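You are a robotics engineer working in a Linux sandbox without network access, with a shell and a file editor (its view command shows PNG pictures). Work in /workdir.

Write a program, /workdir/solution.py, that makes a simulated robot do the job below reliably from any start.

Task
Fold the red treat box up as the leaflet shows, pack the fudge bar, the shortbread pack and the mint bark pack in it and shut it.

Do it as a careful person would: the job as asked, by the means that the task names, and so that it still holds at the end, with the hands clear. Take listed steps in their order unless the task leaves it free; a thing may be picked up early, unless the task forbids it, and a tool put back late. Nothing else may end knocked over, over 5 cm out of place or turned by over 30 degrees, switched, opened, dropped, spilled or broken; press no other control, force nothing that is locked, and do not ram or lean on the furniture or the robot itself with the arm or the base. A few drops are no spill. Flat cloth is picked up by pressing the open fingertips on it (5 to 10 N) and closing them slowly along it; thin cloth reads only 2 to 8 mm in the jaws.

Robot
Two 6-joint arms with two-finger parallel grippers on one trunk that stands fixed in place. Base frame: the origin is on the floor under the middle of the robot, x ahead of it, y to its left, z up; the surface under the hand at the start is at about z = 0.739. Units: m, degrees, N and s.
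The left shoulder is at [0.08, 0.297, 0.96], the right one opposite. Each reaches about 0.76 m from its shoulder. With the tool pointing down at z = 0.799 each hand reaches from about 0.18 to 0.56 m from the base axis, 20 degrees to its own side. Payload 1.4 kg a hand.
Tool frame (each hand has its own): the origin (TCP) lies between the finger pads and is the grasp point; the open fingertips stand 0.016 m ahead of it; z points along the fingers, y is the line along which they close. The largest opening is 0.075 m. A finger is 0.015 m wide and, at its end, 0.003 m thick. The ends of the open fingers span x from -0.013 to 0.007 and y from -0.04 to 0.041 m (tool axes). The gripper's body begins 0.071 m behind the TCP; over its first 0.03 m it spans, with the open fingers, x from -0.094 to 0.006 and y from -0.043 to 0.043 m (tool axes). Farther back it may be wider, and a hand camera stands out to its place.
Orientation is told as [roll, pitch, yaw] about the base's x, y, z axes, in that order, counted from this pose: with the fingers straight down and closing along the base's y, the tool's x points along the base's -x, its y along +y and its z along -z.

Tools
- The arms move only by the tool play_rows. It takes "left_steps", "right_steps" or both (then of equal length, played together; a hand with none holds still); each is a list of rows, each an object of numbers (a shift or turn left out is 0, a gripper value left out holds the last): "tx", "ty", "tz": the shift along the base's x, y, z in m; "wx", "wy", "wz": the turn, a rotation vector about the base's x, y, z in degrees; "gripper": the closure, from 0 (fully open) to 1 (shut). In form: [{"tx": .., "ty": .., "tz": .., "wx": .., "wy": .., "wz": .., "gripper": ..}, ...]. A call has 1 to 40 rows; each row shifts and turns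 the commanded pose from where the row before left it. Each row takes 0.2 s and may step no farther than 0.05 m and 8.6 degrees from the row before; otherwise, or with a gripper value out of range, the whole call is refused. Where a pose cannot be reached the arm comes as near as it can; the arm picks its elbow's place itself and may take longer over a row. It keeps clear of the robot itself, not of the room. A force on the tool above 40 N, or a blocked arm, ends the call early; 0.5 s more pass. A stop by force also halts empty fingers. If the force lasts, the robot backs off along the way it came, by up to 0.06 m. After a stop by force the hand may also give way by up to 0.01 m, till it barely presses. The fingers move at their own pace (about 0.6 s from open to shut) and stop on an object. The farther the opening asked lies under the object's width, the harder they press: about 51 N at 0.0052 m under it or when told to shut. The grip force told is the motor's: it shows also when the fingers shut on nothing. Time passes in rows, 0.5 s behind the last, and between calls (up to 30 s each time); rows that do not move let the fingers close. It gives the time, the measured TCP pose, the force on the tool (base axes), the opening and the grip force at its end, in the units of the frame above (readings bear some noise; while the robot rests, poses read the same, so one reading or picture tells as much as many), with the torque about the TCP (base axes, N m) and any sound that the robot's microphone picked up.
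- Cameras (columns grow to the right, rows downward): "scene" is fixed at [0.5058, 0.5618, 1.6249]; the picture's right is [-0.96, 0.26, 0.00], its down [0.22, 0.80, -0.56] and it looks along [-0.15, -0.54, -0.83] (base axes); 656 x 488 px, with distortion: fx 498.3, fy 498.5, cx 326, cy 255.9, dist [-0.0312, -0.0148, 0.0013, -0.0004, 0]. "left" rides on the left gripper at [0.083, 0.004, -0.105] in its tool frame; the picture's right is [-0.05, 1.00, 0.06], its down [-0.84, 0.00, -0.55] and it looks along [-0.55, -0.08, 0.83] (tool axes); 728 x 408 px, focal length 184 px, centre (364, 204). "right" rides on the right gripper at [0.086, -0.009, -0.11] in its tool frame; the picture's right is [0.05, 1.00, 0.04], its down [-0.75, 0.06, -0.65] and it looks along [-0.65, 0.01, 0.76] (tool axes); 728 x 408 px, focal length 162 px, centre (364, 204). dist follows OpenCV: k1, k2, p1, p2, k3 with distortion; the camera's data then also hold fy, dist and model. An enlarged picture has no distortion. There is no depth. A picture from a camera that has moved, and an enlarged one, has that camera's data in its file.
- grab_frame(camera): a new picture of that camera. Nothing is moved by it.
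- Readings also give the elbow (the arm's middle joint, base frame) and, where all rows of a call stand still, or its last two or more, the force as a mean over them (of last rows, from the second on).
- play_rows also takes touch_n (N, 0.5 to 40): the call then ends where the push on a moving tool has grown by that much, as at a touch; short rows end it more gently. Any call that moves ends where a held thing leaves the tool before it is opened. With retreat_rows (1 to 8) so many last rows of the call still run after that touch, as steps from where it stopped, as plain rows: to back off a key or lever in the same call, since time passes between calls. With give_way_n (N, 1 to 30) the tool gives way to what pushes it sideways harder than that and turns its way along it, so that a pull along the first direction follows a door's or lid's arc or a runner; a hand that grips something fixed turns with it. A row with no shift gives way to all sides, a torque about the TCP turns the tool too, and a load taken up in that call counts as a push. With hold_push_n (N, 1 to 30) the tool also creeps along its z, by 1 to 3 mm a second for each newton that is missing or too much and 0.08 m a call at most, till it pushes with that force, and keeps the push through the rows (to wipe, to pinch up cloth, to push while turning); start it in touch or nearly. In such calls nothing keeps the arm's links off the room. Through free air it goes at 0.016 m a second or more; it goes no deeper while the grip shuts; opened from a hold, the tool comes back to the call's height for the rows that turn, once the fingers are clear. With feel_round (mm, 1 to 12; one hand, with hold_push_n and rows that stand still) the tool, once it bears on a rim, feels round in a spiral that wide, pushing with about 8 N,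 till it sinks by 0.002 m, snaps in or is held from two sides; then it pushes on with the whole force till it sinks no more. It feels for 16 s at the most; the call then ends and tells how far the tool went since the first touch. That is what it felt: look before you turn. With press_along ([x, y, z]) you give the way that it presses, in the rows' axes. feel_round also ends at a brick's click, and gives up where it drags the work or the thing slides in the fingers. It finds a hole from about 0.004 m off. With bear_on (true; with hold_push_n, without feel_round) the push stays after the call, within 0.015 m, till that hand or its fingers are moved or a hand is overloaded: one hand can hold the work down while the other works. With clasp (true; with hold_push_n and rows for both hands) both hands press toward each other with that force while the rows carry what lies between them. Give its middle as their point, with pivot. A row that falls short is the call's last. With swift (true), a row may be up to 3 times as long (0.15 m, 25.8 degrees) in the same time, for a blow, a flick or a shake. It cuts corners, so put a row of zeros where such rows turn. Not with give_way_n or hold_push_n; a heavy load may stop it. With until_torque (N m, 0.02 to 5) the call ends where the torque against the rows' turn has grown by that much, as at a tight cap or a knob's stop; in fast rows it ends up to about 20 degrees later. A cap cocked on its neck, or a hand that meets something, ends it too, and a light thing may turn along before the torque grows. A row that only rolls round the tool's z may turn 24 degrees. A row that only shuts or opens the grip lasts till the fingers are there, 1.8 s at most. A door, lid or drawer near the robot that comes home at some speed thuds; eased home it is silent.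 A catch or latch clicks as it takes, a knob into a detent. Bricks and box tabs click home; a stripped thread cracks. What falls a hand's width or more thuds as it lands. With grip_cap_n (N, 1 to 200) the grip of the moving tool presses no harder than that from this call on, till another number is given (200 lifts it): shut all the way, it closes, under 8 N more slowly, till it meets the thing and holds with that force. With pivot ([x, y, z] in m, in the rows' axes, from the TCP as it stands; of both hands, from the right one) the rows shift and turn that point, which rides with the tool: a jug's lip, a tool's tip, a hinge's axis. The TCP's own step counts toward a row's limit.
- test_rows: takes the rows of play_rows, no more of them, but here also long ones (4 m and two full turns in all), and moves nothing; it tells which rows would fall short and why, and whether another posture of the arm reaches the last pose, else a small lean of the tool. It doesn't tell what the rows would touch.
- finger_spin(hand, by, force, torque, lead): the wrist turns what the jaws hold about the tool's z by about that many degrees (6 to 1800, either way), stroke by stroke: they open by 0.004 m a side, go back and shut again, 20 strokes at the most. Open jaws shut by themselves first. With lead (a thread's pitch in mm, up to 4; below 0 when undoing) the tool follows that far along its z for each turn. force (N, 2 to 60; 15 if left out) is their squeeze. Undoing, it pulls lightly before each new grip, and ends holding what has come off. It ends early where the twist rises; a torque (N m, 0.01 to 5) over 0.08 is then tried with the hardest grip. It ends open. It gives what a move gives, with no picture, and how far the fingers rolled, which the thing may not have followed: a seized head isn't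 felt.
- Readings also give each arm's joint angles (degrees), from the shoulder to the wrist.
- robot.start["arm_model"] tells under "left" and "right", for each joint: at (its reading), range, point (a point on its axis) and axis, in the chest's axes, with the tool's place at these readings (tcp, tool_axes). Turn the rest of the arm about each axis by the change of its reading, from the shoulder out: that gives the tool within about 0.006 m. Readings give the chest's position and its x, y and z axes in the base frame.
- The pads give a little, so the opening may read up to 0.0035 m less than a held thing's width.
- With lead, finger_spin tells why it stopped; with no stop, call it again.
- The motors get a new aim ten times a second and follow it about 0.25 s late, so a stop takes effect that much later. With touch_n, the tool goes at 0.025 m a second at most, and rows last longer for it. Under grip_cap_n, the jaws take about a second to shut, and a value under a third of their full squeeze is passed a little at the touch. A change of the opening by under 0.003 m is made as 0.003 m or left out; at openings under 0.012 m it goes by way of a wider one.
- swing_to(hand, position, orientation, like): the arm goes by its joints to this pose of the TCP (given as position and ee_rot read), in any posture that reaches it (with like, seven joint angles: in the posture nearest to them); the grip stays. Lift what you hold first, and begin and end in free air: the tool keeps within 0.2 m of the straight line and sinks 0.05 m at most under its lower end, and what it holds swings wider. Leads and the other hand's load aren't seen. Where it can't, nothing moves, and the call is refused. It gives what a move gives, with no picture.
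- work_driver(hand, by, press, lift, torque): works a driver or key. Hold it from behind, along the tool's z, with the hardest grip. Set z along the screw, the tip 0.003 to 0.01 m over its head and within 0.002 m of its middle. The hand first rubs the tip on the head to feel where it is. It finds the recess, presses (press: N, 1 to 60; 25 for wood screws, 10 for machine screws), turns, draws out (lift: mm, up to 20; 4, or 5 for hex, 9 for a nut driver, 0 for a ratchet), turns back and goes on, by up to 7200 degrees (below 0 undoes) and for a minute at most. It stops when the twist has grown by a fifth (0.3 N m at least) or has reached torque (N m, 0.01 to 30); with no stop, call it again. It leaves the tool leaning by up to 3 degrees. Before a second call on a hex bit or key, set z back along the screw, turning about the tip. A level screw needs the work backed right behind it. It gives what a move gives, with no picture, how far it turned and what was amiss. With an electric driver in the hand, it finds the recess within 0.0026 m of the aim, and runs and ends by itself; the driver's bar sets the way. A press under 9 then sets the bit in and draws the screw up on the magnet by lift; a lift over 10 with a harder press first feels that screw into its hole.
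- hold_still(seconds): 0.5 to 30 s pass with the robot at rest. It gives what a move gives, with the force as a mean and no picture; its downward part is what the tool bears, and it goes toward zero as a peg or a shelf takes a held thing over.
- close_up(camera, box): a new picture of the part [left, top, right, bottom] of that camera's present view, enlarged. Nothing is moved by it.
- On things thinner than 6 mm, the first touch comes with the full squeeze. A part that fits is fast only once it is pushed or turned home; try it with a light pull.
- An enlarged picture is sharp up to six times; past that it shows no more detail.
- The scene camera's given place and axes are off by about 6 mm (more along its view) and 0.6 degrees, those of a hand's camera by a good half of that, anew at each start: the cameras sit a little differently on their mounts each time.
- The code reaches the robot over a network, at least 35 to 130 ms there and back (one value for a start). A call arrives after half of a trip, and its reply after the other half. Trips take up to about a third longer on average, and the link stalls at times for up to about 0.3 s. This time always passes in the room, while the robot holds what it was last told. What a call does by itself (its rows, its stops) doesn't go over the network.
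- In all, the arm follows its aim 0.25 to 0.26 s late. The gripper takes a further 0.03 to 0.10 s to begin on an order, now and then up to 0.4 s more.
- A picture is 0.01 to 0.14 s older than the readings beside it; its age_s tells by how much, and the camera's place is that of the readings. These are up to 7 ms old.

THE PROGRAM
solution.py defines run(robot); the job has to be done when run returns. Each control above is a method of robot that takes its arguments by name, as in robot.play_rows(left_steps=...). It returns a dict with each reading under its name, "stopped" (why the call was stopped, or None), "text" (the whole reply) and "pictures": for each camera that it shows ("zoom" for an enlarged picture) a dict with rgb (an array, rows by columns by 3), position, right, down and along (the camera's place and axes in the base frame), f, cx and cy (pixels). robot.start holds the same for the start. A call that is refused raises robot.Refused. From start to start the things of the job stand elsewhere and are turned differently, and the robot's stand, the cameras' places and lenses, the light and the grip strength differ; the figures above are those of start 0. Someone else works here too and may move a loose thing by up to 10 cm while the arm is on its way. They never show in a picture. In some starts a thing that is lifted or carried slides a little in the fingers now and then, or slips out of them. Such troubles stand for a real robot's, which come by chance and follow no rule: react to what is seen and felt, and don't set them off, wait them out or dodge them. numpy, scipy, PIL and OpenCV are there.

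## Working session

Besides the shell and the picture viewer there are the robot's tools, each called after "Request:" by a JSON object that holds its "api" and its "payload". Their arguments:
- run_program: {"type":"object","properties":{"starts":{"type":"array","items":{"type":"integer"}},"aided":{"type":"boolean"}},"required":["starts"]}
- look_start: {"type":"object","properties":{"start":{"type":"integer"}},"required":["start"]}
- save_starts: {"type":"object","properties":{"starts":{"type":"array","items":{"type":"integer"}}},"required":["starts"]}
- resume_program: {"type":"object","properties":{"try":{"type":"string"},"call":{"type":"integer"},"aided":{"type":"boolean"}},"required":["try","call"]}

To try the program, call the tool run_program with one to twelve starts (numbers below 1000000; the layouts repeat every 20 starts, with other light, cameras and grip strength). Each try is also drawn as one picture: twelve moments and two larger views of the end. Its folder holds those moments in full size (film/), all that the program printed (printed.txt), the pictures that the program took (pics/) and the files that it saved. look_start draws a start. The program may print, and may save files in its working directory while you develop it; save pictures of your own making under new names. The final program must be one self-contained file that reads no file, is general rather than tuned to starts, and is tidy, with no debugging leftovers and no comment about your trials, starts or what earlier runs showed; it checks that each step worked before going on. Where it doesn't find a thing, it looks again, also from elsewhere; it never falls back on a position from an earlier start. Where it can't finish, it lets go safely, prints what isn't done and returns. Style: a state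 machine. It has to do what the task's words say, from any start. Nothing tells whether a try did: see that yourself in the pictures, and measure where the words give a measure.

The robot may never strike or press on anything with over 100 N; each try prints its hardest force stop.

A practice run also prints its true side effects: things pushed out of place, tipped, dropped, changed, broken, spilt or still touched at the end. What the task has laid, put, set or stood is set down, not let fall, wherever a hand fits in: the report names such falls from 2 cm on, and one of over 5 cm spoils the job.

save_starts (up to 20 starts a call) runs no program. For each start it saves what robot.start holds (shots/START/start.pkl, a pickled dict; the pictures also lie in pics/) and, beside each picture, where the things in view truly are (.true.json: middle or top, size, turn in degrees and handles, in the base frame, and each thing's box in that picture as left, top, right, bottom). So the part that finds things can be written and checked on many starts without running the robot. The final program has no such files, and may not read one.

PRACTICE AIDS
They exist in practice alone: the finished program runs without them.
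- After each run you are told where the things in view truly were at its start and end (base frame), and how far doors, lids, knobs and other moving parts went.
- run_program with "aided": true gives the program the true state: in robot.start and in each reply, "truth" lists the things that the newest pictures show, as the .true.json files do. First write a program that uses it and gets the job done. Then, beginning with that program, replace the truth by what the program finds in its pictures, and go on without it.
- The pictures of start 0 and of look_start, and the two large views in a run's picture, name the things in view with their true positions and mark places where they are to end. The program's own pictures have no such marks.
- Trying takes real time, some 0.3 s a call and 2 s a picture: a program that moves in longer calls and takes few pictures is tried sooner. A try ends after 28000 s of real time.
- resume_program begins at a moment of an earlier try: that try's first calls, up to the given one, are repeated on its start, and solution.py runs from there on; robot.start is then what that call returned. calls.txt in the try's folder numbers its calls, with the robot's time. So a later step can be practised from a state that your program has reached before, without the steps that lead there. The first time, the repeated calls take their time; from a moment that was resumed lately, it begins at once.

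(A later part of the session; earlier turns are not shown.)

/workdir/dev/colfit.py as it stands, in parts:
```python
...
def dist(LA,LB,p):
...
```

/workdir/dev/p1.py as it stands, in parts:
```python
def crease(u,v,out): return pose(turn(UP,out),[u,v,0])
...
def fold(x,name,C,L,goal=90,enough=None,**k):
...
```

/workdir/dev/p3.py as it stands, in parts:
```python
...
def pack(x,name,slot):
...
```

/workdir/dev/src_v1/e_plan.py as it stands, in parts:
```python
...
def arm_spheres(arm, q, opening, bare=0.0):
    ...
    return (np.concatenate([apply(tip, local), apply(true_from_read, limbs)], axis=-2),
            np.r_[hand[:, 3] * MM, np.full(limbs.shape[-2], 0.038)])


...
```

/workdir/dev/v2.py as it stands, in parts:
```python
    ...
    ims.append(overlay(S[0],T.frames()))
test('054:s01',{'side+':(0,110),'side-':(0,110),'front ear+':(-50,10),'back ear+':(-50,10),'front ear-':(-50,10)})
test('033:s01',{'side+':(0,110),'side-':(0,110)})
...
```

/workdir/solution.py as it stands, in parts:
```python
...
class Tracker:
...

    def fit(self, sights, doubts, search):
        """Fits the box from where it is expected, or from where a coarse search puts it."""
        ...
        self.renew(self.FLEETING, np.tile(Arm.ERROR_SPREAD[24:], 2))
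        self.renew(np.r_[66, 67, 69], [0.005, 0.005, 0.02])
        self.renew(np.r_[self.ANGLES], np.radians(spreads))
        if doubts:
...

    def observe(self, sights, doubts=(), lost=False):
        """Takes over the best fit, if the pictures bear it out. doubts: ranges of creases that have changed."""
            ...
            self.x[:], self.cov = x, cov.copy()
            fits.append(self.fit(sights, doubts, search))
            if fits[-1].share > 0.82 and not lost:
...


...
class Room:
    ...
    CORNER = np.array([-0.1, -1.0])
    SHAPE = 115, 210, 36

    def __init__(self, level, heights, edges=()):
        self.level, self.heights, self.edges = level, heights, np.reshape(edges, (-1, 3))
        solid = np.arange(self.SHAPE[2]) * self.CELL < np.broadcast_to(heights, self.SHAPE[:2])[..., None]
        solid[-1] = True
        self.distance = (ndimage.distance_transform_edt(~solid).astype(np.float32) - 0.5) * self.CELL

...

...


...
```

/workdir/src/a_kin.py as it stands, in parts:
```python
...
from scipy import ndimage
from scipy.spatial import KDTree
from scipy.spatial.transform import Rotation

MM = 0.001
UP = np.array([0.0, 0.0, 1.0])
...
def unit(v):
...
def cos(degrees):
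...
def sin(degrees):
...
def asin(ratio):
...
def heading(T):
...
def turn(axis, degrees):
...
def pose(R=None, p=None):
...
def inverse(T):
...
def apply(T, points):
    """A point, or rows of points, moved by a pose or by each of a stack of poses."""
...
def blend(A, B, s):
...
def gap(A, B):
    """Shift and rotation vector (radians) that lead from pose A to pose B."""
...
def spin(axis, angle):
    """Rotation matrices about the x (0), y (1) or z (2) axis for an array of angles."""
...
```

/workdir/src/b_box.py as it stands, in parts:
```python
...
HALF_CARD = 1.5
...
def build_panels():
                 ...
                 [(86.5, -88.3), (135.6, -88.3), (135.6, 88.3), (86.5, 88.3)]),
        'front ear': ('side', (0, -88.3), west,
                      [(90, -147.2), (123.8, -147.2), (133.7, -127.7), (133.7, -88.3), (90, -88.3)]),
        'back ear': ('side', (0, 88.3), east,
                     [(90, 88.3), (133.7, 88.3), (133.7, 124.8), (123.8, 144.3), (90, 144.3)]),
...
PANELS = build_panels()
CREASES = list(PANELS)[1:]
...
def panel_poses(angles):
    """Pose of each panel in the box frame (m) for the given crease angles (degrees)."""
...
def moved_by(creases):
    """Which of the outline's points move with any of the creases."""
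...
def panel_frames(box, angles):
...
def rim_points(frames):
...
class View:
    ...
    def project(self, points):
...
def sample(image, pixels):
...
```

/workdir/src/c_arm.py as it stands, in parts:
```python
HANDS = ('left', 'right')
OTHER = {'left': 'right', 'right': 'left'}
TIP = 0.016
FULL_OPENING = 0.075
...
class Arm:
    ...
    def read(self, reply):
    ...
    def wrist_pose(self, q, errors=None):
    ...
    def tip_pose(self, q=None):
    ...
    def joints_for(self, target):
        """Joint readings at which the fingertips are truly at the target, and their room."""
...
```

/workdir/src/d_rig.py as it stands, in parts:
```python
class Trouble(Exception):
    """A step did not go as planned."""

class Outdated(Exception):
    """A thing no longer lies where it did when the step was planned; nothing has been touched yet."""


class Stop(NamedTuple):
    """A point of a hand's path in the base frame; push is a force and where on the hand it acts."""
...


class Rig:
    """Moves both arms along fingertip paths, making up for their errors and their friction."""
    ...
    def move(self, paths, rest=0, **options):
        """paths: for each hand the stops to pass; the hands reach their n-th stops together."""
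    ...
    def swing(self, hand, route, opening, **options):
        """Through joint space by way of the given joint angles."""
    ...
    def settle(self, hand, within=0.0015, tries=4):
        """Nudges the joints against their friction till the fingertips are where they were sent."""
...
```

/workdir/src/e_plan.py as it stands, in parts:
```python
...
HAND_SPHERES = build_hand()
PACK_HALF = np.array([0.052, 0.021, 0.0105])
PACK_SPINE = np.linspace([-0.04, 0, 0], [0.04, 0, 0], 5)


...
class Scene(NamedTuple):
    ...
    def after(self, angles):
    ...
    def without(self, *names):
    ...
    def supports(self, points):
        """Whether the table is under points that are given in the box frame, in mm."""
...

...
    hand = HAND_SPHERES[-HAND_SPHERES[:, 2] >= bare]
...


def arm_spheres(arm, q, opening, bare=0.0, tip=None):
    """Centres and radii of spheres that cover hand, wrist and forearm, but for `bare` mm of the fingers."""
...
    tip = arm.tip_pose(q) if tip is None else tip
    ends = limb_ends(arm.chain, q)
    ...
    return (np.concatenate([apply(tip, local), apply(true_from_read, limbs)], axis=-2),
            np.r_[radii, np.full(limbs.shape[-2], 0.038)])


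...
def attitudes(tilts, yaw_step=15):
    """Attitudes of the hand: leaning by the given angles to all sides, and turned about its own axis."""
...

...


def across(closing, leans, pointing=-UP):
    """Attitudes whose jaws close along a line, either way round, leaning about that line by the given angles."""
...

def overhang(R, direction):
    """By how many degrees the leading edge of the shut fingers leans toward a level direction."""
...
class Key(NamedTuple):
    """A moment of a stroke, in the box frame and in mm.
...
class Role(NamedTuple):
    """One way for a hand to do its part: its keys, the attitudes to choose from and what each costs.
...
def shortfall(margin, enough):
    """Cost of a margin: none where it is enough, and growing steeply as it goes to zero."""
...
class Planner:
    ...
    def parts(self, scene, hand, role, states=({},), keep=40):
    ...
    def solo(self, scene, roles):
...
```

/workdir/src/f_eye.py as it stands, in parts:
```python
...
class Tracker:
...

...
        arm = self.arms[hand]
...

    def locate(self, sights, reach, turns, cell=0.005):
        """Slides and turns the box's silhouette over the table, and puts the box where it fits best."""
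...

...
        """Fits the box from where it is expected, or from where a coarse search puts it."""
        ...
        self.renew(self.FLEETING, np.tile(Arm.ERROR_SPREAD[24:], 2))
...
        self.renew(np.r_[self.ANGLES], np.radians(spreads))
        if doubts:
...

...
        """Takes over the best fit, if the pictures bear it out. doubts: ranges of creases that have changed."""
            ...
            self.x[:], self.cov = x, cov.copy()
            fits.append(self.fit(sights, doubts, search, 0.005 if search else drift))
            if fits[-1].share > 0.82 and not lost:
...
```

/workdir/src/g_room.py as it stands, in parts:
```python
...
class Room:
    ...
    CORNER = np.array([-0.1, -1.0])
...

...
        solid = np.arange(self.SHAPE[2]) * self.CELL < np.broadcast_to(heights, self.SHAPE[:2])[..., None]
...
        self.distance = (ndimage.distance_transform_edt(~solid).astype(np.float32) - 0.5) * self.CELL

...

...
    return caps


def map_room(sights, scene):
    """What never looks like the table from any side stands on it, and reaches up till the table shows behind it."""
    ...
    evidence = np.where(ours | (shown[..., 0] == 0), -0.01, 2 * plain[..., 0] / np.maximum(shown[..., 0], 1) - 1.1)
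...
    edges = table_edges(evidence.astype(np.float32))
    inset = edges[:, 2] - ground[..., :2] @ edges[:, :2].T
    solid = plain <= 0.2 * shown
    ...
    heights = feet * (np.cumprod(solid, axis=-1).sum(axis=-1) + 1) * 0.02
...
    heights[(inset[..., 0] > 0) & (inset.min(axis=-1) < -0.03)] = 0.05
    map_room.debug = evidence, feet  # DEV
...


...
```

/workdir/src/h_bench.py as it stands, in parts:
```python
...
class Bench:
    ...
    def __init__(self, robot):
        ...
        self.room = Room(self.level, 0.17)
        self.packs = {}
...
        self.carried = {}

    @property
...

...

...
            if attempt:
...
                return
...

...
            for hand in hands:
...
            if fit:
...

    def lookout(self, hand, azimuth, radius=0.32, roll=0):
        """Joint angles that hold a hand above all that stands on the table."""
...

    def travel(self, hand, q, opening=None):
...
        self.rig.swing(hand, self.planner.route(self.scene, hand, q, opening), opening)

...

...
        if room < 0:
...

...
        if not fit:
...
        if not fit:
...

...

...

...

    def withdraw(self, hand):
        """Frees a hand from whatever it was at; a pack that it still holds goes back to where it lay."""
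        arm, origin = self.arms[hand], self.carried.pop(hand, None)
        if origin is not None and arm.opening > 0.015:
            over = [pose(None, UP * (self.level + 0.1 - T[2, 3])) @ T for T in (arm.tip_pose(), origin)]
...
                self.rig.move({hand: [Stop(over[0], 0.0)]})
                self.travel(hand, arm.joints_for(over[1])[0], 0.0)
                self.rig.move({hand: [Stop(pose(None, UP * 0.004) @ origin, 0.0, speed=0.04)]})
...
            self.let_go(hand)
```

View /workdir/dev/a.png

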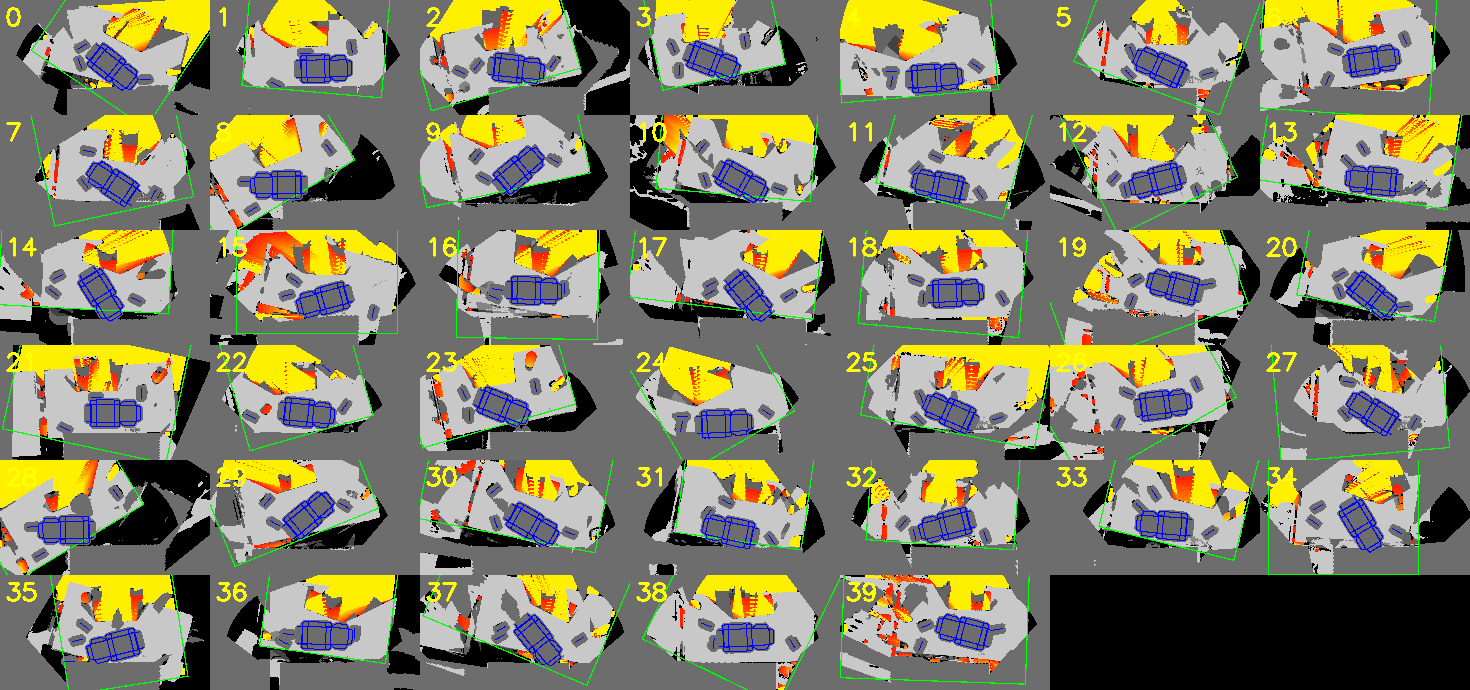

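```bash
cd /workdir && python3 - <<'E'
s=open('src/g_room.py').read()
s=s.replace("""    def __init__(self, level, heights, edges=()):
        self.level, self.heights, self.edges = level, heights, np.reshape(edges, (-1, 3))
""","""    def __init__(self, level, heights, edges=(), bare=False):
        self.level, self.heights, self.edges, self.bare = level, heights, np.reshape(edges, (-1, 3)), bare
""").replace("        solid[-1] = True\n","        solid[-1, :, 0] = True\n").replace("SHAPE = 115, 210, 36","SHAPE = 115, 210, 42")
s=s.replace("""    edges = table_edges(evidence.astype(np.float32))
""","""    evidence[(ground[..., 0] < 0.14) & (np.abs(ground[..., 1]) < 0.5)] = -0.05
    edges = table_edges(evidence.astype(np.float32))
""")
s=s.replace("""    heights[(inset[..., 0] > 0)""","""    heights = np.minimum(heights, leaflet_slope(feet, ground[..., :2], scene.box[:2, 3]))
    heights[(inset[..., 0] > 0)""").replace("    return Room(level, heights, edges)\n","    return Room(level, heights, edges, (ours | ~solid[..., 0]) & (inset.min(axis=-1) > 0))\n")
s=s.replace("def map_room(",'''def leaflet_slope(feet, places, blank):
    """A cap on heights: the one wide thing is the leaflet, which leans back from the side that faces the blank."""
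    labels, _ = ndimage.label(feet)
    caps = np.ones(feet.shape)
    for label in np.flatnonzero(np.bincount(labels.ravel())[1:] > 400) + 1:
        wide = (labels == label) & (np.linalg.norm(places - blank, axis=-1) < 0.6)
        if wide.any():
            depths = places[wide] @ np.array([(cos(angle), sin(angle)) for angle in range(-70, 71, 2)]).T
            depths -= depths.min(axis=0)
            caps[wide] = 0.02 + 1.7 * depths[:, (depths < 0.025).sum(axis=0).argmax()]
    return caps


def map_room(''')
open('src/g_room.py','w').write(s)

s=open('src/f_eye.py').read()
s=s.replace("def fit(self, sights, doubts, search):","def fit(self, sights, doubts, search, drift):").replace("        self.renew(np.r_[66, 67, 69], [0.005, 0.005, 0.02])\n","        self.cov[[66, 67, 69], [66, 67, 69]] += np.square([drift, drift, 4 * drift])\n")
s=s.replace("def observe(self, sights, doubts=(), lost=False):","def observe(self, sights, doubts=(), lost=False, drift=0.005):").replace("self.fit(sights, doubts, search))","self.fit(sights, doubts, search, 0.005 if search else drift))")
open('src/f_eye.py','w').write(s)

s=open('src/e_plan.py').read()
s=s.replace("""    hand = HAND_SPHERES[-HAND_SPHERES[:, 2] >= bare]
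    local = hand[:, :3] * MM + np.outer(hand[:, 4], [0, opening / 2, 0])
""","""    local, radii = hand_spheres(opening, bare)
""").replace("np.r_[hand[:, 3] * MM, np.full","np.r_[radii, np.full")
s=s.replace("def arm_spheres(",'''def hand_spheres(opening, bare=0.0):
    hand = HAND_SPHERES[-HAND_SPHERES[:, 2] >= bare]
    return hand[:, :3] * MM + np.outer(hand[:, 4], [0, opening / 2, 0]), hand[:, 3] * MM


def arm_spheres(''',1)
open('src/e_plan.py','w').write(s)

s=open('src/h_bench.py').read()
s=s.replace("        self.packs = {}\n","        self.packs = {}\n        self.parked = set()\n")
a=s.index('    def travel('); b=s.index('    def lookout(')
look=s[b:]; s=s[:a]+'''    def look(self, hands, doubts=(), whole=False, **options):
        """Fits the box to new pictures from the scene camera and from the given hands."""
        sights = [self.shoot('scene', None if whole else rim_points(self.tracker.frames()))]
        sights += [self.shoot(hand) for hand in hands]
        return self.tracker.observe(sights, doubts, **options), sights

    def inspect(self, hand, doubts=()):
        """Looks at the box, from other places if need be, till its place and the first doubt are settled."""
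        wanted = doubts[0] if doubts else ()
        for attempt in range(4):
            if attempt:
                rim = rim_points(self.tracker.frames())
                self.travel(hand, self.viewpoint(hand, np.r_[rim[::40], rim[moved_by(wanted)][::4]]))
            fit, _ = self.look([hand], doubts, whole=attempt > 1, lost=attempt > 2)
            if fit and all(fit.shows(crease) for crease in wanted):
                return
        raise Trouble('the box cannot be made out')

    def survey(self):
        """Finds the blank, the packs and what else is on the table, and gauges both arms on the blank."""
        sights = [Sight(camera, picture, self.tracker) for camera, picture in self.robot.start['pictures'].items()]
        known = self.tracker.observe(sights, lost=True)
        kept = sights if known else []
        hands = sorted(HANDS, key=lambda hand: -self.arms[hand].reading[1, 3] * self.arms[hand].chain.side)
        for azimuth, radius, roll in ((62, 0.32, -50), (25, 0.36, 40), (-8, 0.36, 70), (-20, 0.36, -60)):
            for hand in hands:
                self.travel(hand, self.lookout(hand, azimuth, radius, roll), 0.0)
            fit, sights = self.look(HANDS, whole=True, lost=not known, drift=0.0005)
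            if fit:
                known, kept = fit, kept + sights
        if not known:
            raise Trouble('the blank is nowhere to be seen')
        kept = [sight for sight in kept if sight.adapted]
        for name in PACK_HUES:
            self.note_pack(name, kept, apply(self.tracker.box, [0, 0.075, 0]), 0.66, 0.004)
        self.room = map_room(kept, self.scene)
        self.kept = kept  # DEV
        for hand in HANDS:
            self.park(OTHER[hand])
            for _ in range(6):
                self.travel(hand, self.viewpoint(hand, rim_points(self.tracker.frames())[::20], gauging=True))
                self.look([hand], drift=0.0005)

    def note_pack(self, name, sights, near, reach, cell=0.002):
        place, match = find_pack(name, sights, np.r_[near[:2], self.level], reach, cell)
        self.match = match  # DEV
        if match > 0.5:
            self.packs[name] = place
        return match > 0.5

    def spot_pack(self, name, hand, near, reach=0.14):
        """Looks for a pack near a place, from where the hand is."""
        ground = plane_grid(np.r_[near[:2], self.level], 10, 0.018).reshape(-1, 3)
        sights = [self.shoot('scene', ground), self.shoot(hand)]
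        for sight in sights:
            pixels = sight.project(ground)
            plain = sight.evidence(pixels) < -0.5
            if plain.sum() > 20:
                sight.table = commonest(sample(sight.rgb, pixels)[plain].astype(float))
        return self.note_pack(name, sights, near, reach)

    def seek_pack(self, name):
        """Looks for a pack all over the table."""
        self.packs.pop(name, None)
        for azimuth, roll in ((45, -40), (5, 40), (62, 30), (-20, -60)):
            for hand in HANDS:
                self.travel(hand, self.lookout(hand, azimuth, 0.35, roll))
            _, sights = self.look(HANDS, whole=True)
            if self.note_pack(name, sights, apply(self.tracker.box, [0, 0.075, 0]), 0.75, 0.004):
                return
        raise Trouble(f'the {name} is nowhere to be seen')

    def viewpoint(self, hand, points, gauging=False):
        """Joint angles from which a hand's camera sees the points; for gauging, where the arm is least known."""
        arm, random, count = self.arms[hand], self.planner.random, 5000
        places = polar(arm, *random.uniform([0.22, -85, self.level + 0.07], [0.58, 50, self.level + 0.22], (count, 3)).T)
        tips = pose(random.choice(ANY_WAY, count), places)
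        q, room = arm.joints_for(tips)
        q, cameras = q[room > 0.12], tips[room > 0.12] @ pose(None, [0, 0, -TIP]) @ arm.mount
        x, y, z = np.moveaxis(apply(inverse(cameras), points), -1, 0)
        ways = points - cameras[:, None, :3, 3]
        seen = (np.abs(x) < 1.6 * z) & (y > -z) & (y < 0.3 * z) & ~behind_trunk(cameras[:, None, :3, 3], ways)
        worth = (seen * np.minimum(0.25 / np.linalg.norm(ways, axis=-1), 1) ** (1 if gauging else 2)).mean(axis=1)
        q = q[np.argsort(-worth)[:len(q) // 3 if gauging else 60]]
        q = q[self.planner.clearances(self.scene, hand, q, arm.jaws).min(axis=-1) > 0.03]
        if not len(q):
            raise Trouble(f'the {hand} hand has nowhere to look from')
        return q[self.tracker.tip_spread(hand, q).argmax() if gauging else random.integers(min(len(q), 10))]

'''+look+'''
    def travel(self, hand, q, opening=None):
        opening = self.arms[hand].jaws if opening is None else opening
        self.parked.discard(hand)
        self.rig.swing(hand, self.planner.route(self.scene, hand, q, opening), opening)

    def park(self, hand):
        """Takes a hand up and aside, to where it hides least of the box from the scene camera."""
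        if hand not in self.parked:
            arm, origin = self.arms[hand], self.overview.pose[:3, 3]
            rays = unit(rim_points(self.tracker.frames())[::8] - origin)
            places = [self.lookout(hand, azimuth, radius) for azimuth in (48, 32, 64) for radius in (0.3, 0.22)]
            self.travel(hand, min(places, key=lambda q: blocked(origin, rays, *body_spheres(arm, q, arm.jaws)).sum() // 5))
            self.parked.add(hand)

    def reach(self, part):
        stop = part.role.keys[0].stop(self.tracker.box, part.attitude)
        q, room = self.arms[part.hand].joints_for(stop.pose)
        if room < 0:
            raise Trouble(f'the {part.hand} hand cannot reach its place')
        self.travel(part.hand, q, stop.opening)

    def approach(self, part):
        """Takes a hand to its first key, and makes sure from there that the box still lies as planned."""
        self.reach(part)
        before = self.tracker.box
        fit, _ = self.look([part.hand])
        if not fit:
            self.inspect(part.hand)
        moved = gap(before, self.tracker.box)
        if np.linalg.norm(moved[:3]) + 0.2 * abs(moved[5]) > 0.02:
            raise Trouble('the box has been moved')
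        if not fit:
            self.reach(part)

    def do(self, part, *keys, settle=0, **options):
        self.rig.move({part.hand: [key.stop(self.tracker.box, part.attitude) for key in keys]}, **options)
        self.rig.settle(part.hand, tries=settle)

    def do_together(self, *pairs, **options):
        self.rig.move({part.hand: [key.stop(self.tracker.box, part.attitude)] for part, key in pairs}, **options)

    def let_go(self, hand):
        """Ends a hand's push, opens its jaws and draws it back along its fingers."""
        arm = self.arms[hand]
        T, opening = arm.tip_pose(arm.aim), min(max(arm.opening + 0.008, 0.03), FULL_OPENING)
        with suppress(Trouble):
            self.rig.move({hand: [Stop(T, arm.jaws), Stop(T, opening)]}, grip_cap_n=200)
        with suppress(Trouble):
            self.rig.move({hand: [Stop(T @ pose(None, [0, 0, -0.06]), opening)]})
'''
open('src/h_bench.py','w').write(s)
s=open('src/f_eye.py').read()
s=s.replace("    def locate(",'''    def tip_spread(self, hand, q):
        """The variance of the fingertips' place against the box, for a stack of joint angles."""
        arm = self.arms[hand]
        jacobian = np.zeros((len(q), 3, len(self.x)))
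        jacobian[..., 66:69] = -np.eye(3)
        for n, nudge in enumerate(np.eye(30)[:24] * 1e-4, self.PART[hand].start):
            jacobian[..., n] = (arm.wrist_pose(q, arm.errors + nudge) - arm.wrist_pose(q))[:, :3, 3] * 1e4
        return ((jacobian @ self.cov) * jacobian).sum(axis=(1, 2))

    def locate(''',1)
open('src/f_eye.py','w').write(s)
s=open('src/e_plan.py').read()
s=s.replace("def across(","ANY_WAY = attitudes((0, 12, 24, 36, 44))\n\n\ndef across(",1)
open('src/e_plan.py','w').write(s)
E
cat > src/i_steps.py <<'E'


def side_of(name):
    return 1 if name.endswith('+') else -1


class Step:
    """One step of the job: plan() only reckons; act() moves the robot and looks at what came of it."""
    tries = 3

    def __init__(self, bench, title, outcome=()):
        self.bench, self.title, self.outcome = bench, title, dict(outcome)
        self.tried = self.troubles = self.remedies = 0

    def angle(self, crease):
        return self.bench.tracker.angles[crease]

    def prepare(self):
        """Finds out what plan() needs to know."""

    def remedy(self, agenda):
        """Steps that make this one possible."""
        return rearrangement(self.bench, [step for step in agenda if step.outcome])


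class Pinch:
    """One round of a fold. One fingertip pins the card down inside the crease; the other one, beyond
    the flap's edge, is tilted up and closed so that it takes the edge along."""
    PRESS = 22

    def __init__(self, fold, shift, start):
        self.fold, self.start, self.flat = fold, start, start < 7
        self.frame = fold.crease @ pose(None, [0, shift, 0])
        self.out = self.frame[:3, 0]
        self.level, self.pull = (-3, 5) if self.flat else (-1, 3)
        self.inset = min(69 - fold.length * cos(start) - HALF_CARD * sin(start), fold.length + 1)
        self.pin = apply(self.frame, [-self.inset, 0, 0])
        self.slip = np.zeros(3)

    def key(self, height=HALF_CARD, pull=0, press=0, tilt=None, angle=None, opening=75, speed=0.04, squeeze=0):
        return Key(self.pin + self.slip + UP * height, opening, -pull * self.out - press * UP,
                   turn(-self.frame[:3, 1], self.level if tilt is None else tilt), self.out,
                   {self.fold.name: self.start if angle is None else angle}, speed, squeeze)

    def strut(self, tilt, squeeze=0):
        """The key at a tilt, with the jaws as wide as the flap that is caught between them allows."""
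        length = self.fold.length
        rise = sin(self.start - self.level) + self.inset * (sin(tilt) - sin(self.level)) / length
        against_jaws = min(asin(rise), max(70, self.start))
        opening = min(75, self.inset * cos(tilt) + length * cos(against_jaws) + HALF_CARD * sin(against_jaws))
        return self.key(HALF_CARD, self.pull, self.PRESS, tilt, tilt + against_jaws, opening, 0.02, squeeze)

    def closed(self):
        """The key at which the fully tilted jaws have bent the flap as far as they should."""
        tilt, length, inset = self.fold.tilt, self.fold.length, self.inset - self.slip @ self.out
        most = 86 + tilt if inset * sin(tilt) < 17 else 90 + tilt + asin((inset * cos(tilt) - 2) / length)
        angle = min(self.fold.overbend, most)
        opening = (inset * sin(angle) + 3) / sin(angle - tilt) if angle > 90 + tilt else \
            inset * cos(tilt) + length * cos(angle - tilt) + HALF_CARD
        return self.key(HALF_CARD, 4, self.PRESS, tilt, angle, opening, squeeze=1)


class Fold(Step):
    """Folds a flap up from the table with one hand. Card springs back, so it takes some rounds."""
    tries = 9

    def __init__(self, bench, title, name, crease, length, shifts, goal, enough, tilt=36):
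        super().__init__(bench, title, {name: enough + 2})
        self.name, self.length, self.shifts, self.enough, self.tilt = name, length, shifts, enough, tilt
        self.crease = pose(turn(UP, crease[2]), [*crease[:2], 0])
        self.overbend = min(goal / 0.64 + 24, 172)
        self.near_misses = 0

    def done(self):
        return self.angle(self.name) > self.enough * (1 - 0.025 * self.near_misses)

    def plan(self, scene):
        roles = []
        for shift in self.shifts:
            pinch = Pinch(self, shift, max(scene.angles[self.name], 0))
            if scene.supports([pinch.pin]):
                keys = [pinch.key(62, tilt=5), pinch.key(pull=pinch.pull, press=pinch.PRESS), pinch.strut(self.tilt), pinch.closed()]
                roles.append(Role(keys, across(pinch.out, (0, -10, -20, -30)), np.tile([0, 0.5, 1.5, 4], 2) + abs(shift) / 50,
                                  (self.name, 'inner', 'top'), stroke=pinch))
        return self.bench.planner.solo(scene, roles)

    def act(self, work):
        bench, pinch = self.bench, work.role.stroke
        target = work.role.keys[0].stop(bench.tracker.box, work.attitude).pose
        way = gap(bench.arms[work.hand].tip_pose(), target)
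        if np.linalg.norm(way[:3]) < 0.04 and np.linalg.norm(way[3:]) < 0.3:
            bench.reach(work)
        else:
            bench.approach(work)
        self.tried += 1
        self.near_misses += pinch.start > 0.75 * self.enough
        bench.do(work, pinch.key(8, speed=0.08), settle=2)
        landed = self.pin_place(work)
        with suppress(Trouble):
            bench.do(work, pinch.key(-1, speed=0.02), pinch.key(press=pinch.PRESS))
            landed = self.pin_place(work)
            bench.do(work, pinch.strut(pinch.level, 12)._replace(force=-pinch.PRESS * UP),
                     grip_cap_n=12 if pinch.flat else 4, rest=4 if pinch.flat else 7)
            if pinch.flat:
                self.break_crease(work, pinch)
            else:
                self.bend_on(work, pinch)
        pinch.slip = self.pin_place(work) - landed
        jaws = (inverse(bench.tracker.box) @ bench.arms[work.hand].tip_pose())[:3, 1]
        tilt = min(self.tilt, asin(jaws[2] * np.sign(jaws @ pinch.out)))
        bench.do(work, pinch.key(press=14, tilt=tilt, opening=bench.arms[work.hand].opening / MM),
                 pinch.key(press=14, tilt=8), pinch.key(tilt=8), pinch.key(62, tilt=8, speed=0.08), grip_cap_n=200)
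        bench.tracker.expect({self.name: min(1.5 * pinch.start + 15, self.enough + 4)})

    def doubts(self):
        ears = [name for name in CREASES if PANELS[name][0] == self.name and self.angle(self.name) > 60]
        return [{self.name: (0, self.enough + 35)}] + [{ear: (-60, 16)} for ear in ears]

    def pin_place(self, work):
        arm = self.bench.arms[work.hand]
        T = inverse(self.bench.tracker.box) @ arm.tip_pose()
        return (T[:3, 3] - T[:3, 1] * np.sign(T[:3, 1] @ work.role.stroke.out) * arm.opening / 2) / MM * [1, 1, 0]

    def break_crease(self, work, pinch):
        """Tilts so slowly that the jaws, under their capped force, never lose the edge."""
        keys = [pinch.strut(tilt, 12) for tilt in np.linspace(pinch.level, self.tilt, 10)]
        stride = (self.tilt - pinch.level) / 9
        shares = stride / 12 - np.diff([key.opening for key in keys])
        seconds = np.maximum(1, np.floor(shares / shares.sum() * 43)) * Rig.ROW_S
        self.bench.do(work, keys[0])
        self.bench.do(work, *[key._replace(speed=math.radians(stride) * 0.12 / s) for key, s in zip(keys[1:], seconds)])

    def bend_on(self, work, pinch):
        """Tilts with the jaws just on the edge, then closes them bit by bit while the flap gives way."""
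        arm, caught = self.bench.arms[work.hand], self.pin_place(work)
        if pinch.start > 35:
            pinch.inset = (pinch.frame[:3, 3] - caught) @ pinch.out
        else:
            pinch.inset += arm.opening / MM + 1.5 - pinch.strut(pinch.level).opening
        arm.jaws = arm.opening
        self.bench.do(work, *[pinch.strut(tilt, 2.5) for tilt in np.linspace(pinch.level, self.tilt, 7)[1:]], grip_cap_n=200)
        before, tilted = np.inf, self.pin_place(work)
        while pinch.closed().opening + 2 < arm.opening / MM < before - 2:
            before = arm.opening / MM
            inset = pinch.inset - (self.pin_place(work) - caught) @ pinch.out
            if before > inset * cos(self.tilt) + self.length * cos(50):
                break
            pinch.slip = self.pin_place(work) - tilted
            key = pinch.closed()
            self.bench.do(work, key._replace(opening=max(before - 12, key.opening)), rest=3, grip_cap_n=18)


def side_holds(scene, name, places, lean, cost=0.0):
    """Roles that clamp a side wall, leaning out a little, and press it on the table."""
    sign, wide = side_of(name), min(75, 22 + 98 * abs(cos(scene.angles[name] + lean)))

    def key(v, height, opening, press=0, out=lean):
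        turned = turn([0, sign, 0], out)
        return Key([sign * 86.5, v, 0] + turned[:, 2] * height, opening, -press * UP, turned,
                   angles={} if opening else {name: 90 - out})
    return [Role([key(v, 75, wide), key(v, 24, wide), key(v, 24, 0), key(v, 24, 0, 12, 0), key(v, 24, 0, 12)],
                 across([1, 0, 0], (0, 15, -15, 30, -30, -45)), np.tile([0, 0.5, 0.5, 2, 2, 4], 2) + cost,
                 (name, 'front ear' + name[-1], 'back ear' + name[-1]), 90)
            for v in places if scene.supports([(sign * 75, v, 0)])]


def hold_side(bench, part):
    keys = part.role.keys
    bench.approach(part)
    bench.do(part, keys[1], settle=2)
    bench.do(part, keys[2], grip_cap_n=200, rest=3)
    bench.do(part, keys[-1])


FLOOR_HOLDS = [Role([Key((u, -52, 75)), Key((u, -52, 10)), Key((u, -52, 2), force=(0, 0, -18), speed=0.02)],
                    ANY_WAY[::2], abs(u) / 40 + 3 * (1 + ANY_WAY[::2, 2, 2])) for u in (-40, 0, 40)]


def hold_floor(bench, part):
    _, near, pressed = part.role.keys
    bench.approach(part)
    bench.do(part, near, pressed._replace(force=(0, 0, -3)), pressed)


def leave_floor(bench, part):
    above, near, pressed = part.role.keys
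    bench.do(part, pressed._replace(force=(0, 0, 0)), near, above)


class Ear(Step):
    """One hand holds a side wall; a fingertip of the other sweeps its ear far in, so that it rests square."""

    def __init__(self, bench, title, name):
        super().__init__(bench, title, {name: 82})
        self.name = name

    def done(self):
        return self.angle(self.name) > 78 - 4 * self.tried

    def key(self, angle, scene, up=0, now=None, push=0.0):
        T = panel_poses({**scene.angles, self.name: angle})[self.name]
        at = np.array([side_of(self.name) * 113, -128 if 'front' in self.name else 128, -6]) * MM
        return Key(apply(T, at) / MM + UP * up, force=T[:3, 2] * push, angles={self.name: angle if now is None else now}, speed=0.05)

    def plan(self, scene):
        start = scene.angles[self.name]
        arc = [self.key(angle, scene, push=angle / 103) for angle in np.linspace(start, 155, 7)]
        keys = [self.key(start - 35, scene, 45, start), self.key(start - 35, scene, 0, start), *arc,
                self.key(115, scene), self.key(85, scene), self.key(68, scene, 0, 90), self.key(68, scene, 45, 90)]
        upright = ANY_WAY[overhang(ANY_WAY, unit(arc[-1].force * [1, 1, 0])) < 12]
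        sweep = Role(keys[:2] + arc[3::3] + keys[-1:], upright, 4 * (1 + upright[:, 2, 2]), (self.name,), stroke=keys)
        places = (70, 40) if 'front' in self.name else (-70, -40)
        return self.bench.planner.duet(scene, [sweep], side_holds(scene, PANELS[self.name][0], places, 3))

    def act(self, work, holder):
        bench, keys = self.bench, work.role.stroke
        hold_side(bench, holder)
        bench.approach(work)
        self.tried += 1
        bench.do(work, *keys[1:9], rest=1)
        bench.do(work, *keys[9:])
        bench.tracker.expect(self.outcome)
        bench.let_go(holder.hand)

    def doubts(self):
        return [{self.name: (-50, 130)}]


class Roll:
    """The stroke that raises the front wall, rolls the inner wall over the ears and presses its tabs home."""
    LEAN = 22

    def __init__(self, sign, raised, bent):
        self.sign = sign
        if raised + bent < 45:
            edge = self.wall_point(raised, bent, 47, -HALF_CARD)
            self.down = [self.key(edge + [0, -25, 25], raised, bent, -36), self.key([0, edge[1] - 10, 0], raised, bent, -36)]
            self.rise = [self.key([0, edge[1] + 8, 0], raised, bent, -36, (2, 0))]
        else:
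            self.down = [self.key(self.wall_point(raised, bent, 28, -35) + UP * 30, raised, bent, -30),
                         self.key(self.wall_point(raised, bent, 28, -16), raised, bent, -30)]
            self.rise = []
        self.rise += [self.face(wall, max(bent, fold), reach, tilt, force) for wall, fold, reach, tilt, force in (
            (8, 22, 32, -36, (2, 1)), (20, 34, 30, -36, (2, 1.5)), (40, 30, 28, -34, (1.5, 0.7)),
            (60, 28, 28, -30, (1.5, 0.3)), (78, 28, 28, -28, (1.5, 0))) if wall > min(raised, 70)]
        self.over = [self.face(90, max(bent, 35), 28, -28, (1, 0), 6)]
        self.over += [self.span(*values) for values in (
            (42, 28, -120, -28, (1, -1), 12), (65, 28, -114, -28, (1, -3), 18), (90, 29, -108, -26, (0.5, -4)),
            (110, 31, -102, -22, (0, -4)), (130, 32, -96, -14, (0, -3)), (145, 38, -94, -6, (-1, -4))) if values[0] > bent - 10]
        self.over += [self.key([0, -69, 10], 90, 160, 0, (-1, -4), self.LEAN, 25)]
        self.role = Role([*self.down, self.rise[-1], self.span(90, 29, -108, -26, (0.5, -4)), self.over[-1],
                          self.palm(25, squeeze=10), self.palm(0, 24, height=115)],
                         across([0, -sign, 0], [0])[:1], 0.0,
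                         ('front', 'top', 'inner', 'front ear+', 'front ear-', 'side+', 'side-'), 110, self)

    @staticmethod
    def wall_point(raised, bent, reach, off):
        T = panel_poses({'front': raised, 'top': bent / 2, 'inner': bent / 2})['inner']
        return apply(T, np.array([0, -147.5 - reach, off]) * MM) / MM

    def key(self, at, raised, bent, tilt, force=(0, 0), lean=0, opening=0):
        return Key(np.add(at, [self.sign * 50, 0, 0]), opening, (0, *force), turn([-1, 0, 0], tilt) @ turn([0, -self.sign, 0], lean),
                   (0, -1, 0), {'front': raised, 'top': bent / 2, 'inner': bent / 2}, 0.03)

    def face(self, raised, bent, reach, tilt, force, lean=0):
        """The shut fingers on the inner wall's outer face."""
        return self.key(self.wall_point(raised, bent, reach, -4), raised, bent, tilt, force, lean)

    def span(self, bent, reach, outside, tilt, force, lean=LEAN):
        """One finger on the inner wall, the other one outside the front wall."""
        at = self.wall_point(90, bent, reach, -3)
        return self.key(at, 90, bent, tilt, force, lean, min(75, (at[1] - outside) / cos(tilt)))

    def palm(self, press, opening=10, squeeze=0, height=52):
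        """The jaws round the double wall, and the corner of the gripper's body on its top."""
        return Key((-69 * self.sign, -88.2, height), opening, -press * UP, turn([0, -self.sign, 0], self.LEAN),
                   angles={'front': 90, 'top': 90, 'inner': 90}, speed=0.03, squeeze=squeeze, contact=(-94, 0, -83))


class Front(Step):
    tries = 4

    def __init__(self, bench):
        locked = 'front', 'top', 'inner', 'front ear+', 'front ear-', 'side+', 'side-'
        super().__init__(bench, 'raise the front wall and roll the inner wall over', dict.fromkeys(locked, 90))
        self.clicked = False

    def done(self):
        locked = self.angle('front') > 82 and self.angle('top') + self.angle('inner') > 165
        if locked:
            self.bench.tracker.firm = self.outcome
        return locked

    def plan(self, scene):
        angles = scene.angles
        rolls = [Roll(sign, max(angles['front'], 0), angles['top'] + angles['inner']).role for sign in (1, -1)]
        holds = [role for held, free in (('side+', 'side-'), ('side-', 'side+')) if angles[free] > min(84, angles[held] - 1)
                 for role in side_holds(scene, held, (75, 45), 4, 0.5 * (angles[held] > angles[free]))]
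        return self.bench.planner.duet(scene, rolls, holds)

    def act(self, work, holder):
        bench, roll = self.bench, work.role.stroke
        hold_side(bench, holder)
        bench.approach(work)
        self.tried += 1
        bench.do(work, roll.down[1], settle=2)
        bench.do(work, *roll.rise)
        bench.do(holder, holder.role.keys[3])
        clicks = bench.rig.clicks
        for key in roll.over:
            bench.do(work, key)
        for _ in range(3):
            with suppress(Trouble):
                bench.do(work, roll.palm(2, squeeze=10), rest=3)
                bench.do(work, roll.palm(25, squeeze=10), roll.palm(25, 12), rest=3)
            if bench.rig.clicks >= clicks + 2:
                break
        self.clicked = bench.rig.clicks > clicks
        bench.do(work, roll.palm(0, 12), roll.palm(0, 24), roll.palm(0, 24, height=115)._replace(speed=0.06))
        bench.tracker.expect(self.outcome)
        bench.let_go(holder.hand)

    def doubts(self):
        if self.clicked:
            return [{'front': (40, 96)}]
        return [{'front': (0, 96), 'top': (0, 96), 'inner': (0, 96)}]


class Lift(Step):
    """Breaks the back wall's crease: one hand holds the floor down, the other lifts the lid by a wing."""

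    def __init__(self, bench):
        super().__init__(bench, 'crease the back wall', {'back': 16})

    def done(self):
        return self.angle('back') + self.angle('lid') > 9

    def plan(self, scene):
        def key(name, back, opening=0, up=0, push=0.0):
            angles = {'back': back, 'lid': 0, name: 90}
            poses = panel_poses(angles)
            at = apply(poses[name], np.array([side_of(name) * 111.2, 270, 0]) * MM) / MM
            return Key(at + UP * up, opening, poses['lid'][:3, 2] * push, angles=angles, contact=(0, 0, -7))
        roles, start = [], max(scene.angles['back'] + scene.angles['lid'], 0)
        for name in ('wing+', 'wing-'):
            wide = min(75, 22 + 82 * abs(cos(scene.angles[name])))
            keys = [key(name, start, wide, 50), key(name, start, wide), key(name, start),
                    *(key(name, back, push=1.5) for back in np.linspace(13, 62, 5)),
                    key(name, 40), key(name, 18), key(name, 18, wide), key(name, 18, wide, 50)]
            roles.append(Role(keys, across([1, 0, 0], [0])[:1], 0.0, (name, 'flap', 'lid'), 80))
        return self.bench.planner.duet(scene, roles, FLOOR_HOLDS)

    def act(self, work, holder):
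        bench, keys = self.bench, work.role.keys
        hold_floor(bench, holder)
        bench.approach(work)
        self.tried += 1
        bench.do(work, keys[1], settle=2)
        bench.do(work, keys[2], grip_cap_n=14, rest=4)
        bench.do(work, *keys[3:8])
        bench.do(work, *keys[8:10])
        bench.do(work, *keys[10:], grip_cap_n=200)
        bench.tracker.expect(self.outcome)
        leave_floor(bench, holder)

    def doubts(self):
        return [{'back': (0, 60)}]


def lid_key(back, lid, from_edge=20, push=0.0, off=0, up=0, speed=0.05):
    """The shut fingers behind the lid: under its edge while it lies back, on its outer face once it stands."""
    T = panel_poses({'back': back, 'lid': lid})['lid']
    turned = turn([1, 0, 0], np.interp(back + lid, [20, 70, 110, 160], [-42, -34, -20, -15]))
    if back + lid < 80:
        at = apply(T, np.array([0, 315, -2]) * MM) / MM + turned @ [0, 4 + off, -from_edge]
    else:
        at = apply(T, np.array([0, 314 - from_edge, -4 - off]) * MM) / MM
    return Key(at + UP * up, 0, T[:3, 2] * push, turned, angles={'back': back, 'lid': lid}, speed=speed)


def lid_role(keys, stroke):
    return Role(keys, across([0, 1, 0], (0, 15, -15)), np.tile([0, 1, 1], 2), ('lid', 'flap', 'wing+', 'wing-'), 60, stroke)


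class Stand(Step):
    """Pushes the back wall upright, and the lid a little beyond, while the other hand holds the floor down."""

    def __init__(self, bench):
        super().__init__(bench, 'raise the back wall', {'back': 38, 'lid': 8})

    def done(self):
        return self.tried > 0 and self.angle('back') + self.angle('lid') > 30

    def plan(self, scene):
        back, lid = scene.angles['back'], scene.angles['lid']
        up = [lid_key(back, lid, off=35, up=10), lid_key(back, lid, off=14)]
        for total, push in zip(np.linspace(back + lid + 5, 118, 8), [0.7] * 7 + [1.4]):
            up.append(lid_key(min(total - lid, 90), max(lid, total - 90), push=push))
        down = [lid_key(80, 15), lid_key(55, 12), lid_key(35, 10), lid_key(22, 5, off=10), lid_key(22, 5, off=35, up=10)]
        return self.bench.planner.duet(scene, [lid_role(up + down, (up, down))], FLOOR_HOLDS)

    def act(self, work, holder):
        bench, (up, down) = self.bench, work.role.stroke
        hold_floor(bench, holder)
        bench.approach(work)
        self.tried += 1
        bench.do(work, *up[1:])
        bench.do(work, *down)
        bench.tracker.expect(self.outcome)
        leave_floor(bench, holder)

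    def doubts(self):
        return [{'back': (5, 85), 'lid': (-5, 35)}]


class Shut(Step):
    """One hand pushes the lid over; an upright finger of the other steers its flap in like a shoehorn."""
    HALF_SHUT = 71

    def __init__(self, bench):
        super().__init__(bench, 'shut the lid', {'back': 88, 'lid': 92, 'flap': 88})

    def done(self):
        return self.angle('back') > 80 and self.angle('back') + self.angle('lid') > 175 and self.angle('flap') > 70

    @staticmethod
    def horn(v, height=55, push=0.0, lean=12, speed=0.03):
        return Key((0, v, height), 0, (0, push, 0), turn([1, 0, 0], lean), angles={'back': 88, 'lid': 72}, speed=speed)

    @staticmethod
    def bear(lid, push, forward=0.0, **options):
        key = lid_key(90, lid, 88, push, speed=0.02, **options)
        return key._replace(force=key.force + [0, -forward, 0])

    def plan(self, scene):
        back, lid, tuck = scene.angles['back'], scene.angles['lid'], 0.065 * (100 - scene.angles['flap'])
        over = [lid_key(back, lid, off=35, up=10), lid_key(back, lid, off=14)]
        over += [lid_key(*values, push=0.7) for values in ((back + 8, lid, 22), (65, lid + 3, 26), (85, lid + 8, 30), (90, 28, 30),
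                                                          (90, 42, 27), (90, 56, 24), (90, 64, 50), (90, self.HALF_SHUT, 88))]
        stop = [self.horn(-135, 60, lean=45), self.horn(-98, 34, lean=45)]
        sweep = [self.horn(-135, 58, lean=20, speed=0.06), self.horn(-125, lean=4, speed=0.06),
                 self.horn(-100, push=tuck / 2, lean=4), self.horn(-79, push=tuck)]
        pusher = lid_role(over + [self.bear(self.HALF_SHUT, 1)] * 4 + [self.bear(90, 8)], over)
        horn = Role(stop[:1] + stop[1:] * (len(over) - 1) + sweep + sweep[-1:], across([0, 1, 0], (0, -15)),
                    np.tile([0, 1], 2), ('flap', 'lid'), 80, (stop, sweep))
        return self.bench.planner.duet(scene, [pusher], [horn], together=True)

    def act(self, work, horn):
        bench, over, (stop, sweep) = self.bench, work.role.stroke, horn.role.stroke
        bench.approach(horn)
        bench.do(horn, stop[1], settle=1)
        bench.reach(work)
        self.tried += 1
        bench.do(work, *over[1:], settle=2)
        bench.do(horn, stop[0], *sweep[:2], settle=2)
        bench.do_together((work, self.bear(self.HALF_SHUT, 1, 0.5)), (horn, sweep[2]), rest=2)
        bench.do_together((work, self.bear(self.HALF_SHUT, 1.5, 1.2)), (horn, sweep[3]), rest=2)
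        bench.rig.settle(horn.hand, tries=3)
        for lid, push in ((75, 2.5), (80, 3.5), (86, 4.5)):
            bench.do(work, self.bear(lid, push, 1.2), rest=2)
        bench.do_together((work, self.bear(89, 5)), (horn, self.horn(-95, 60)), rest=2)
        bench.do(horn, self.horn(-110, 100))
        bench.tracker.expect(self.outcome)
        bench.park(horn.hand)
        bench.do(work, self.bear(90, 14, 3, off=-2.5), rest=2)
        bench.do(work, self.bear(90, 0), self.bear(90, 0, up=50))
        bench.park(work.hand)

    def doubts(self):
        return [{'back': (33, 93), 'lid': (2, 97)}, {'flap': (0, 100)}]


class Carry(Step):
    """Takes a pack across its width, gently, and sets it down at one of the places that goals() offers."""
    tries = 6
    WIDTH = 41
    GRASPS = (0, 0),

    def __init__(self, bench, title, name):
        super().__init__(bench, title)
        self.name = name

    def prepare(self):
        if self.name not in self.bench.packs:
            self.bench.seek_pack(self.name)

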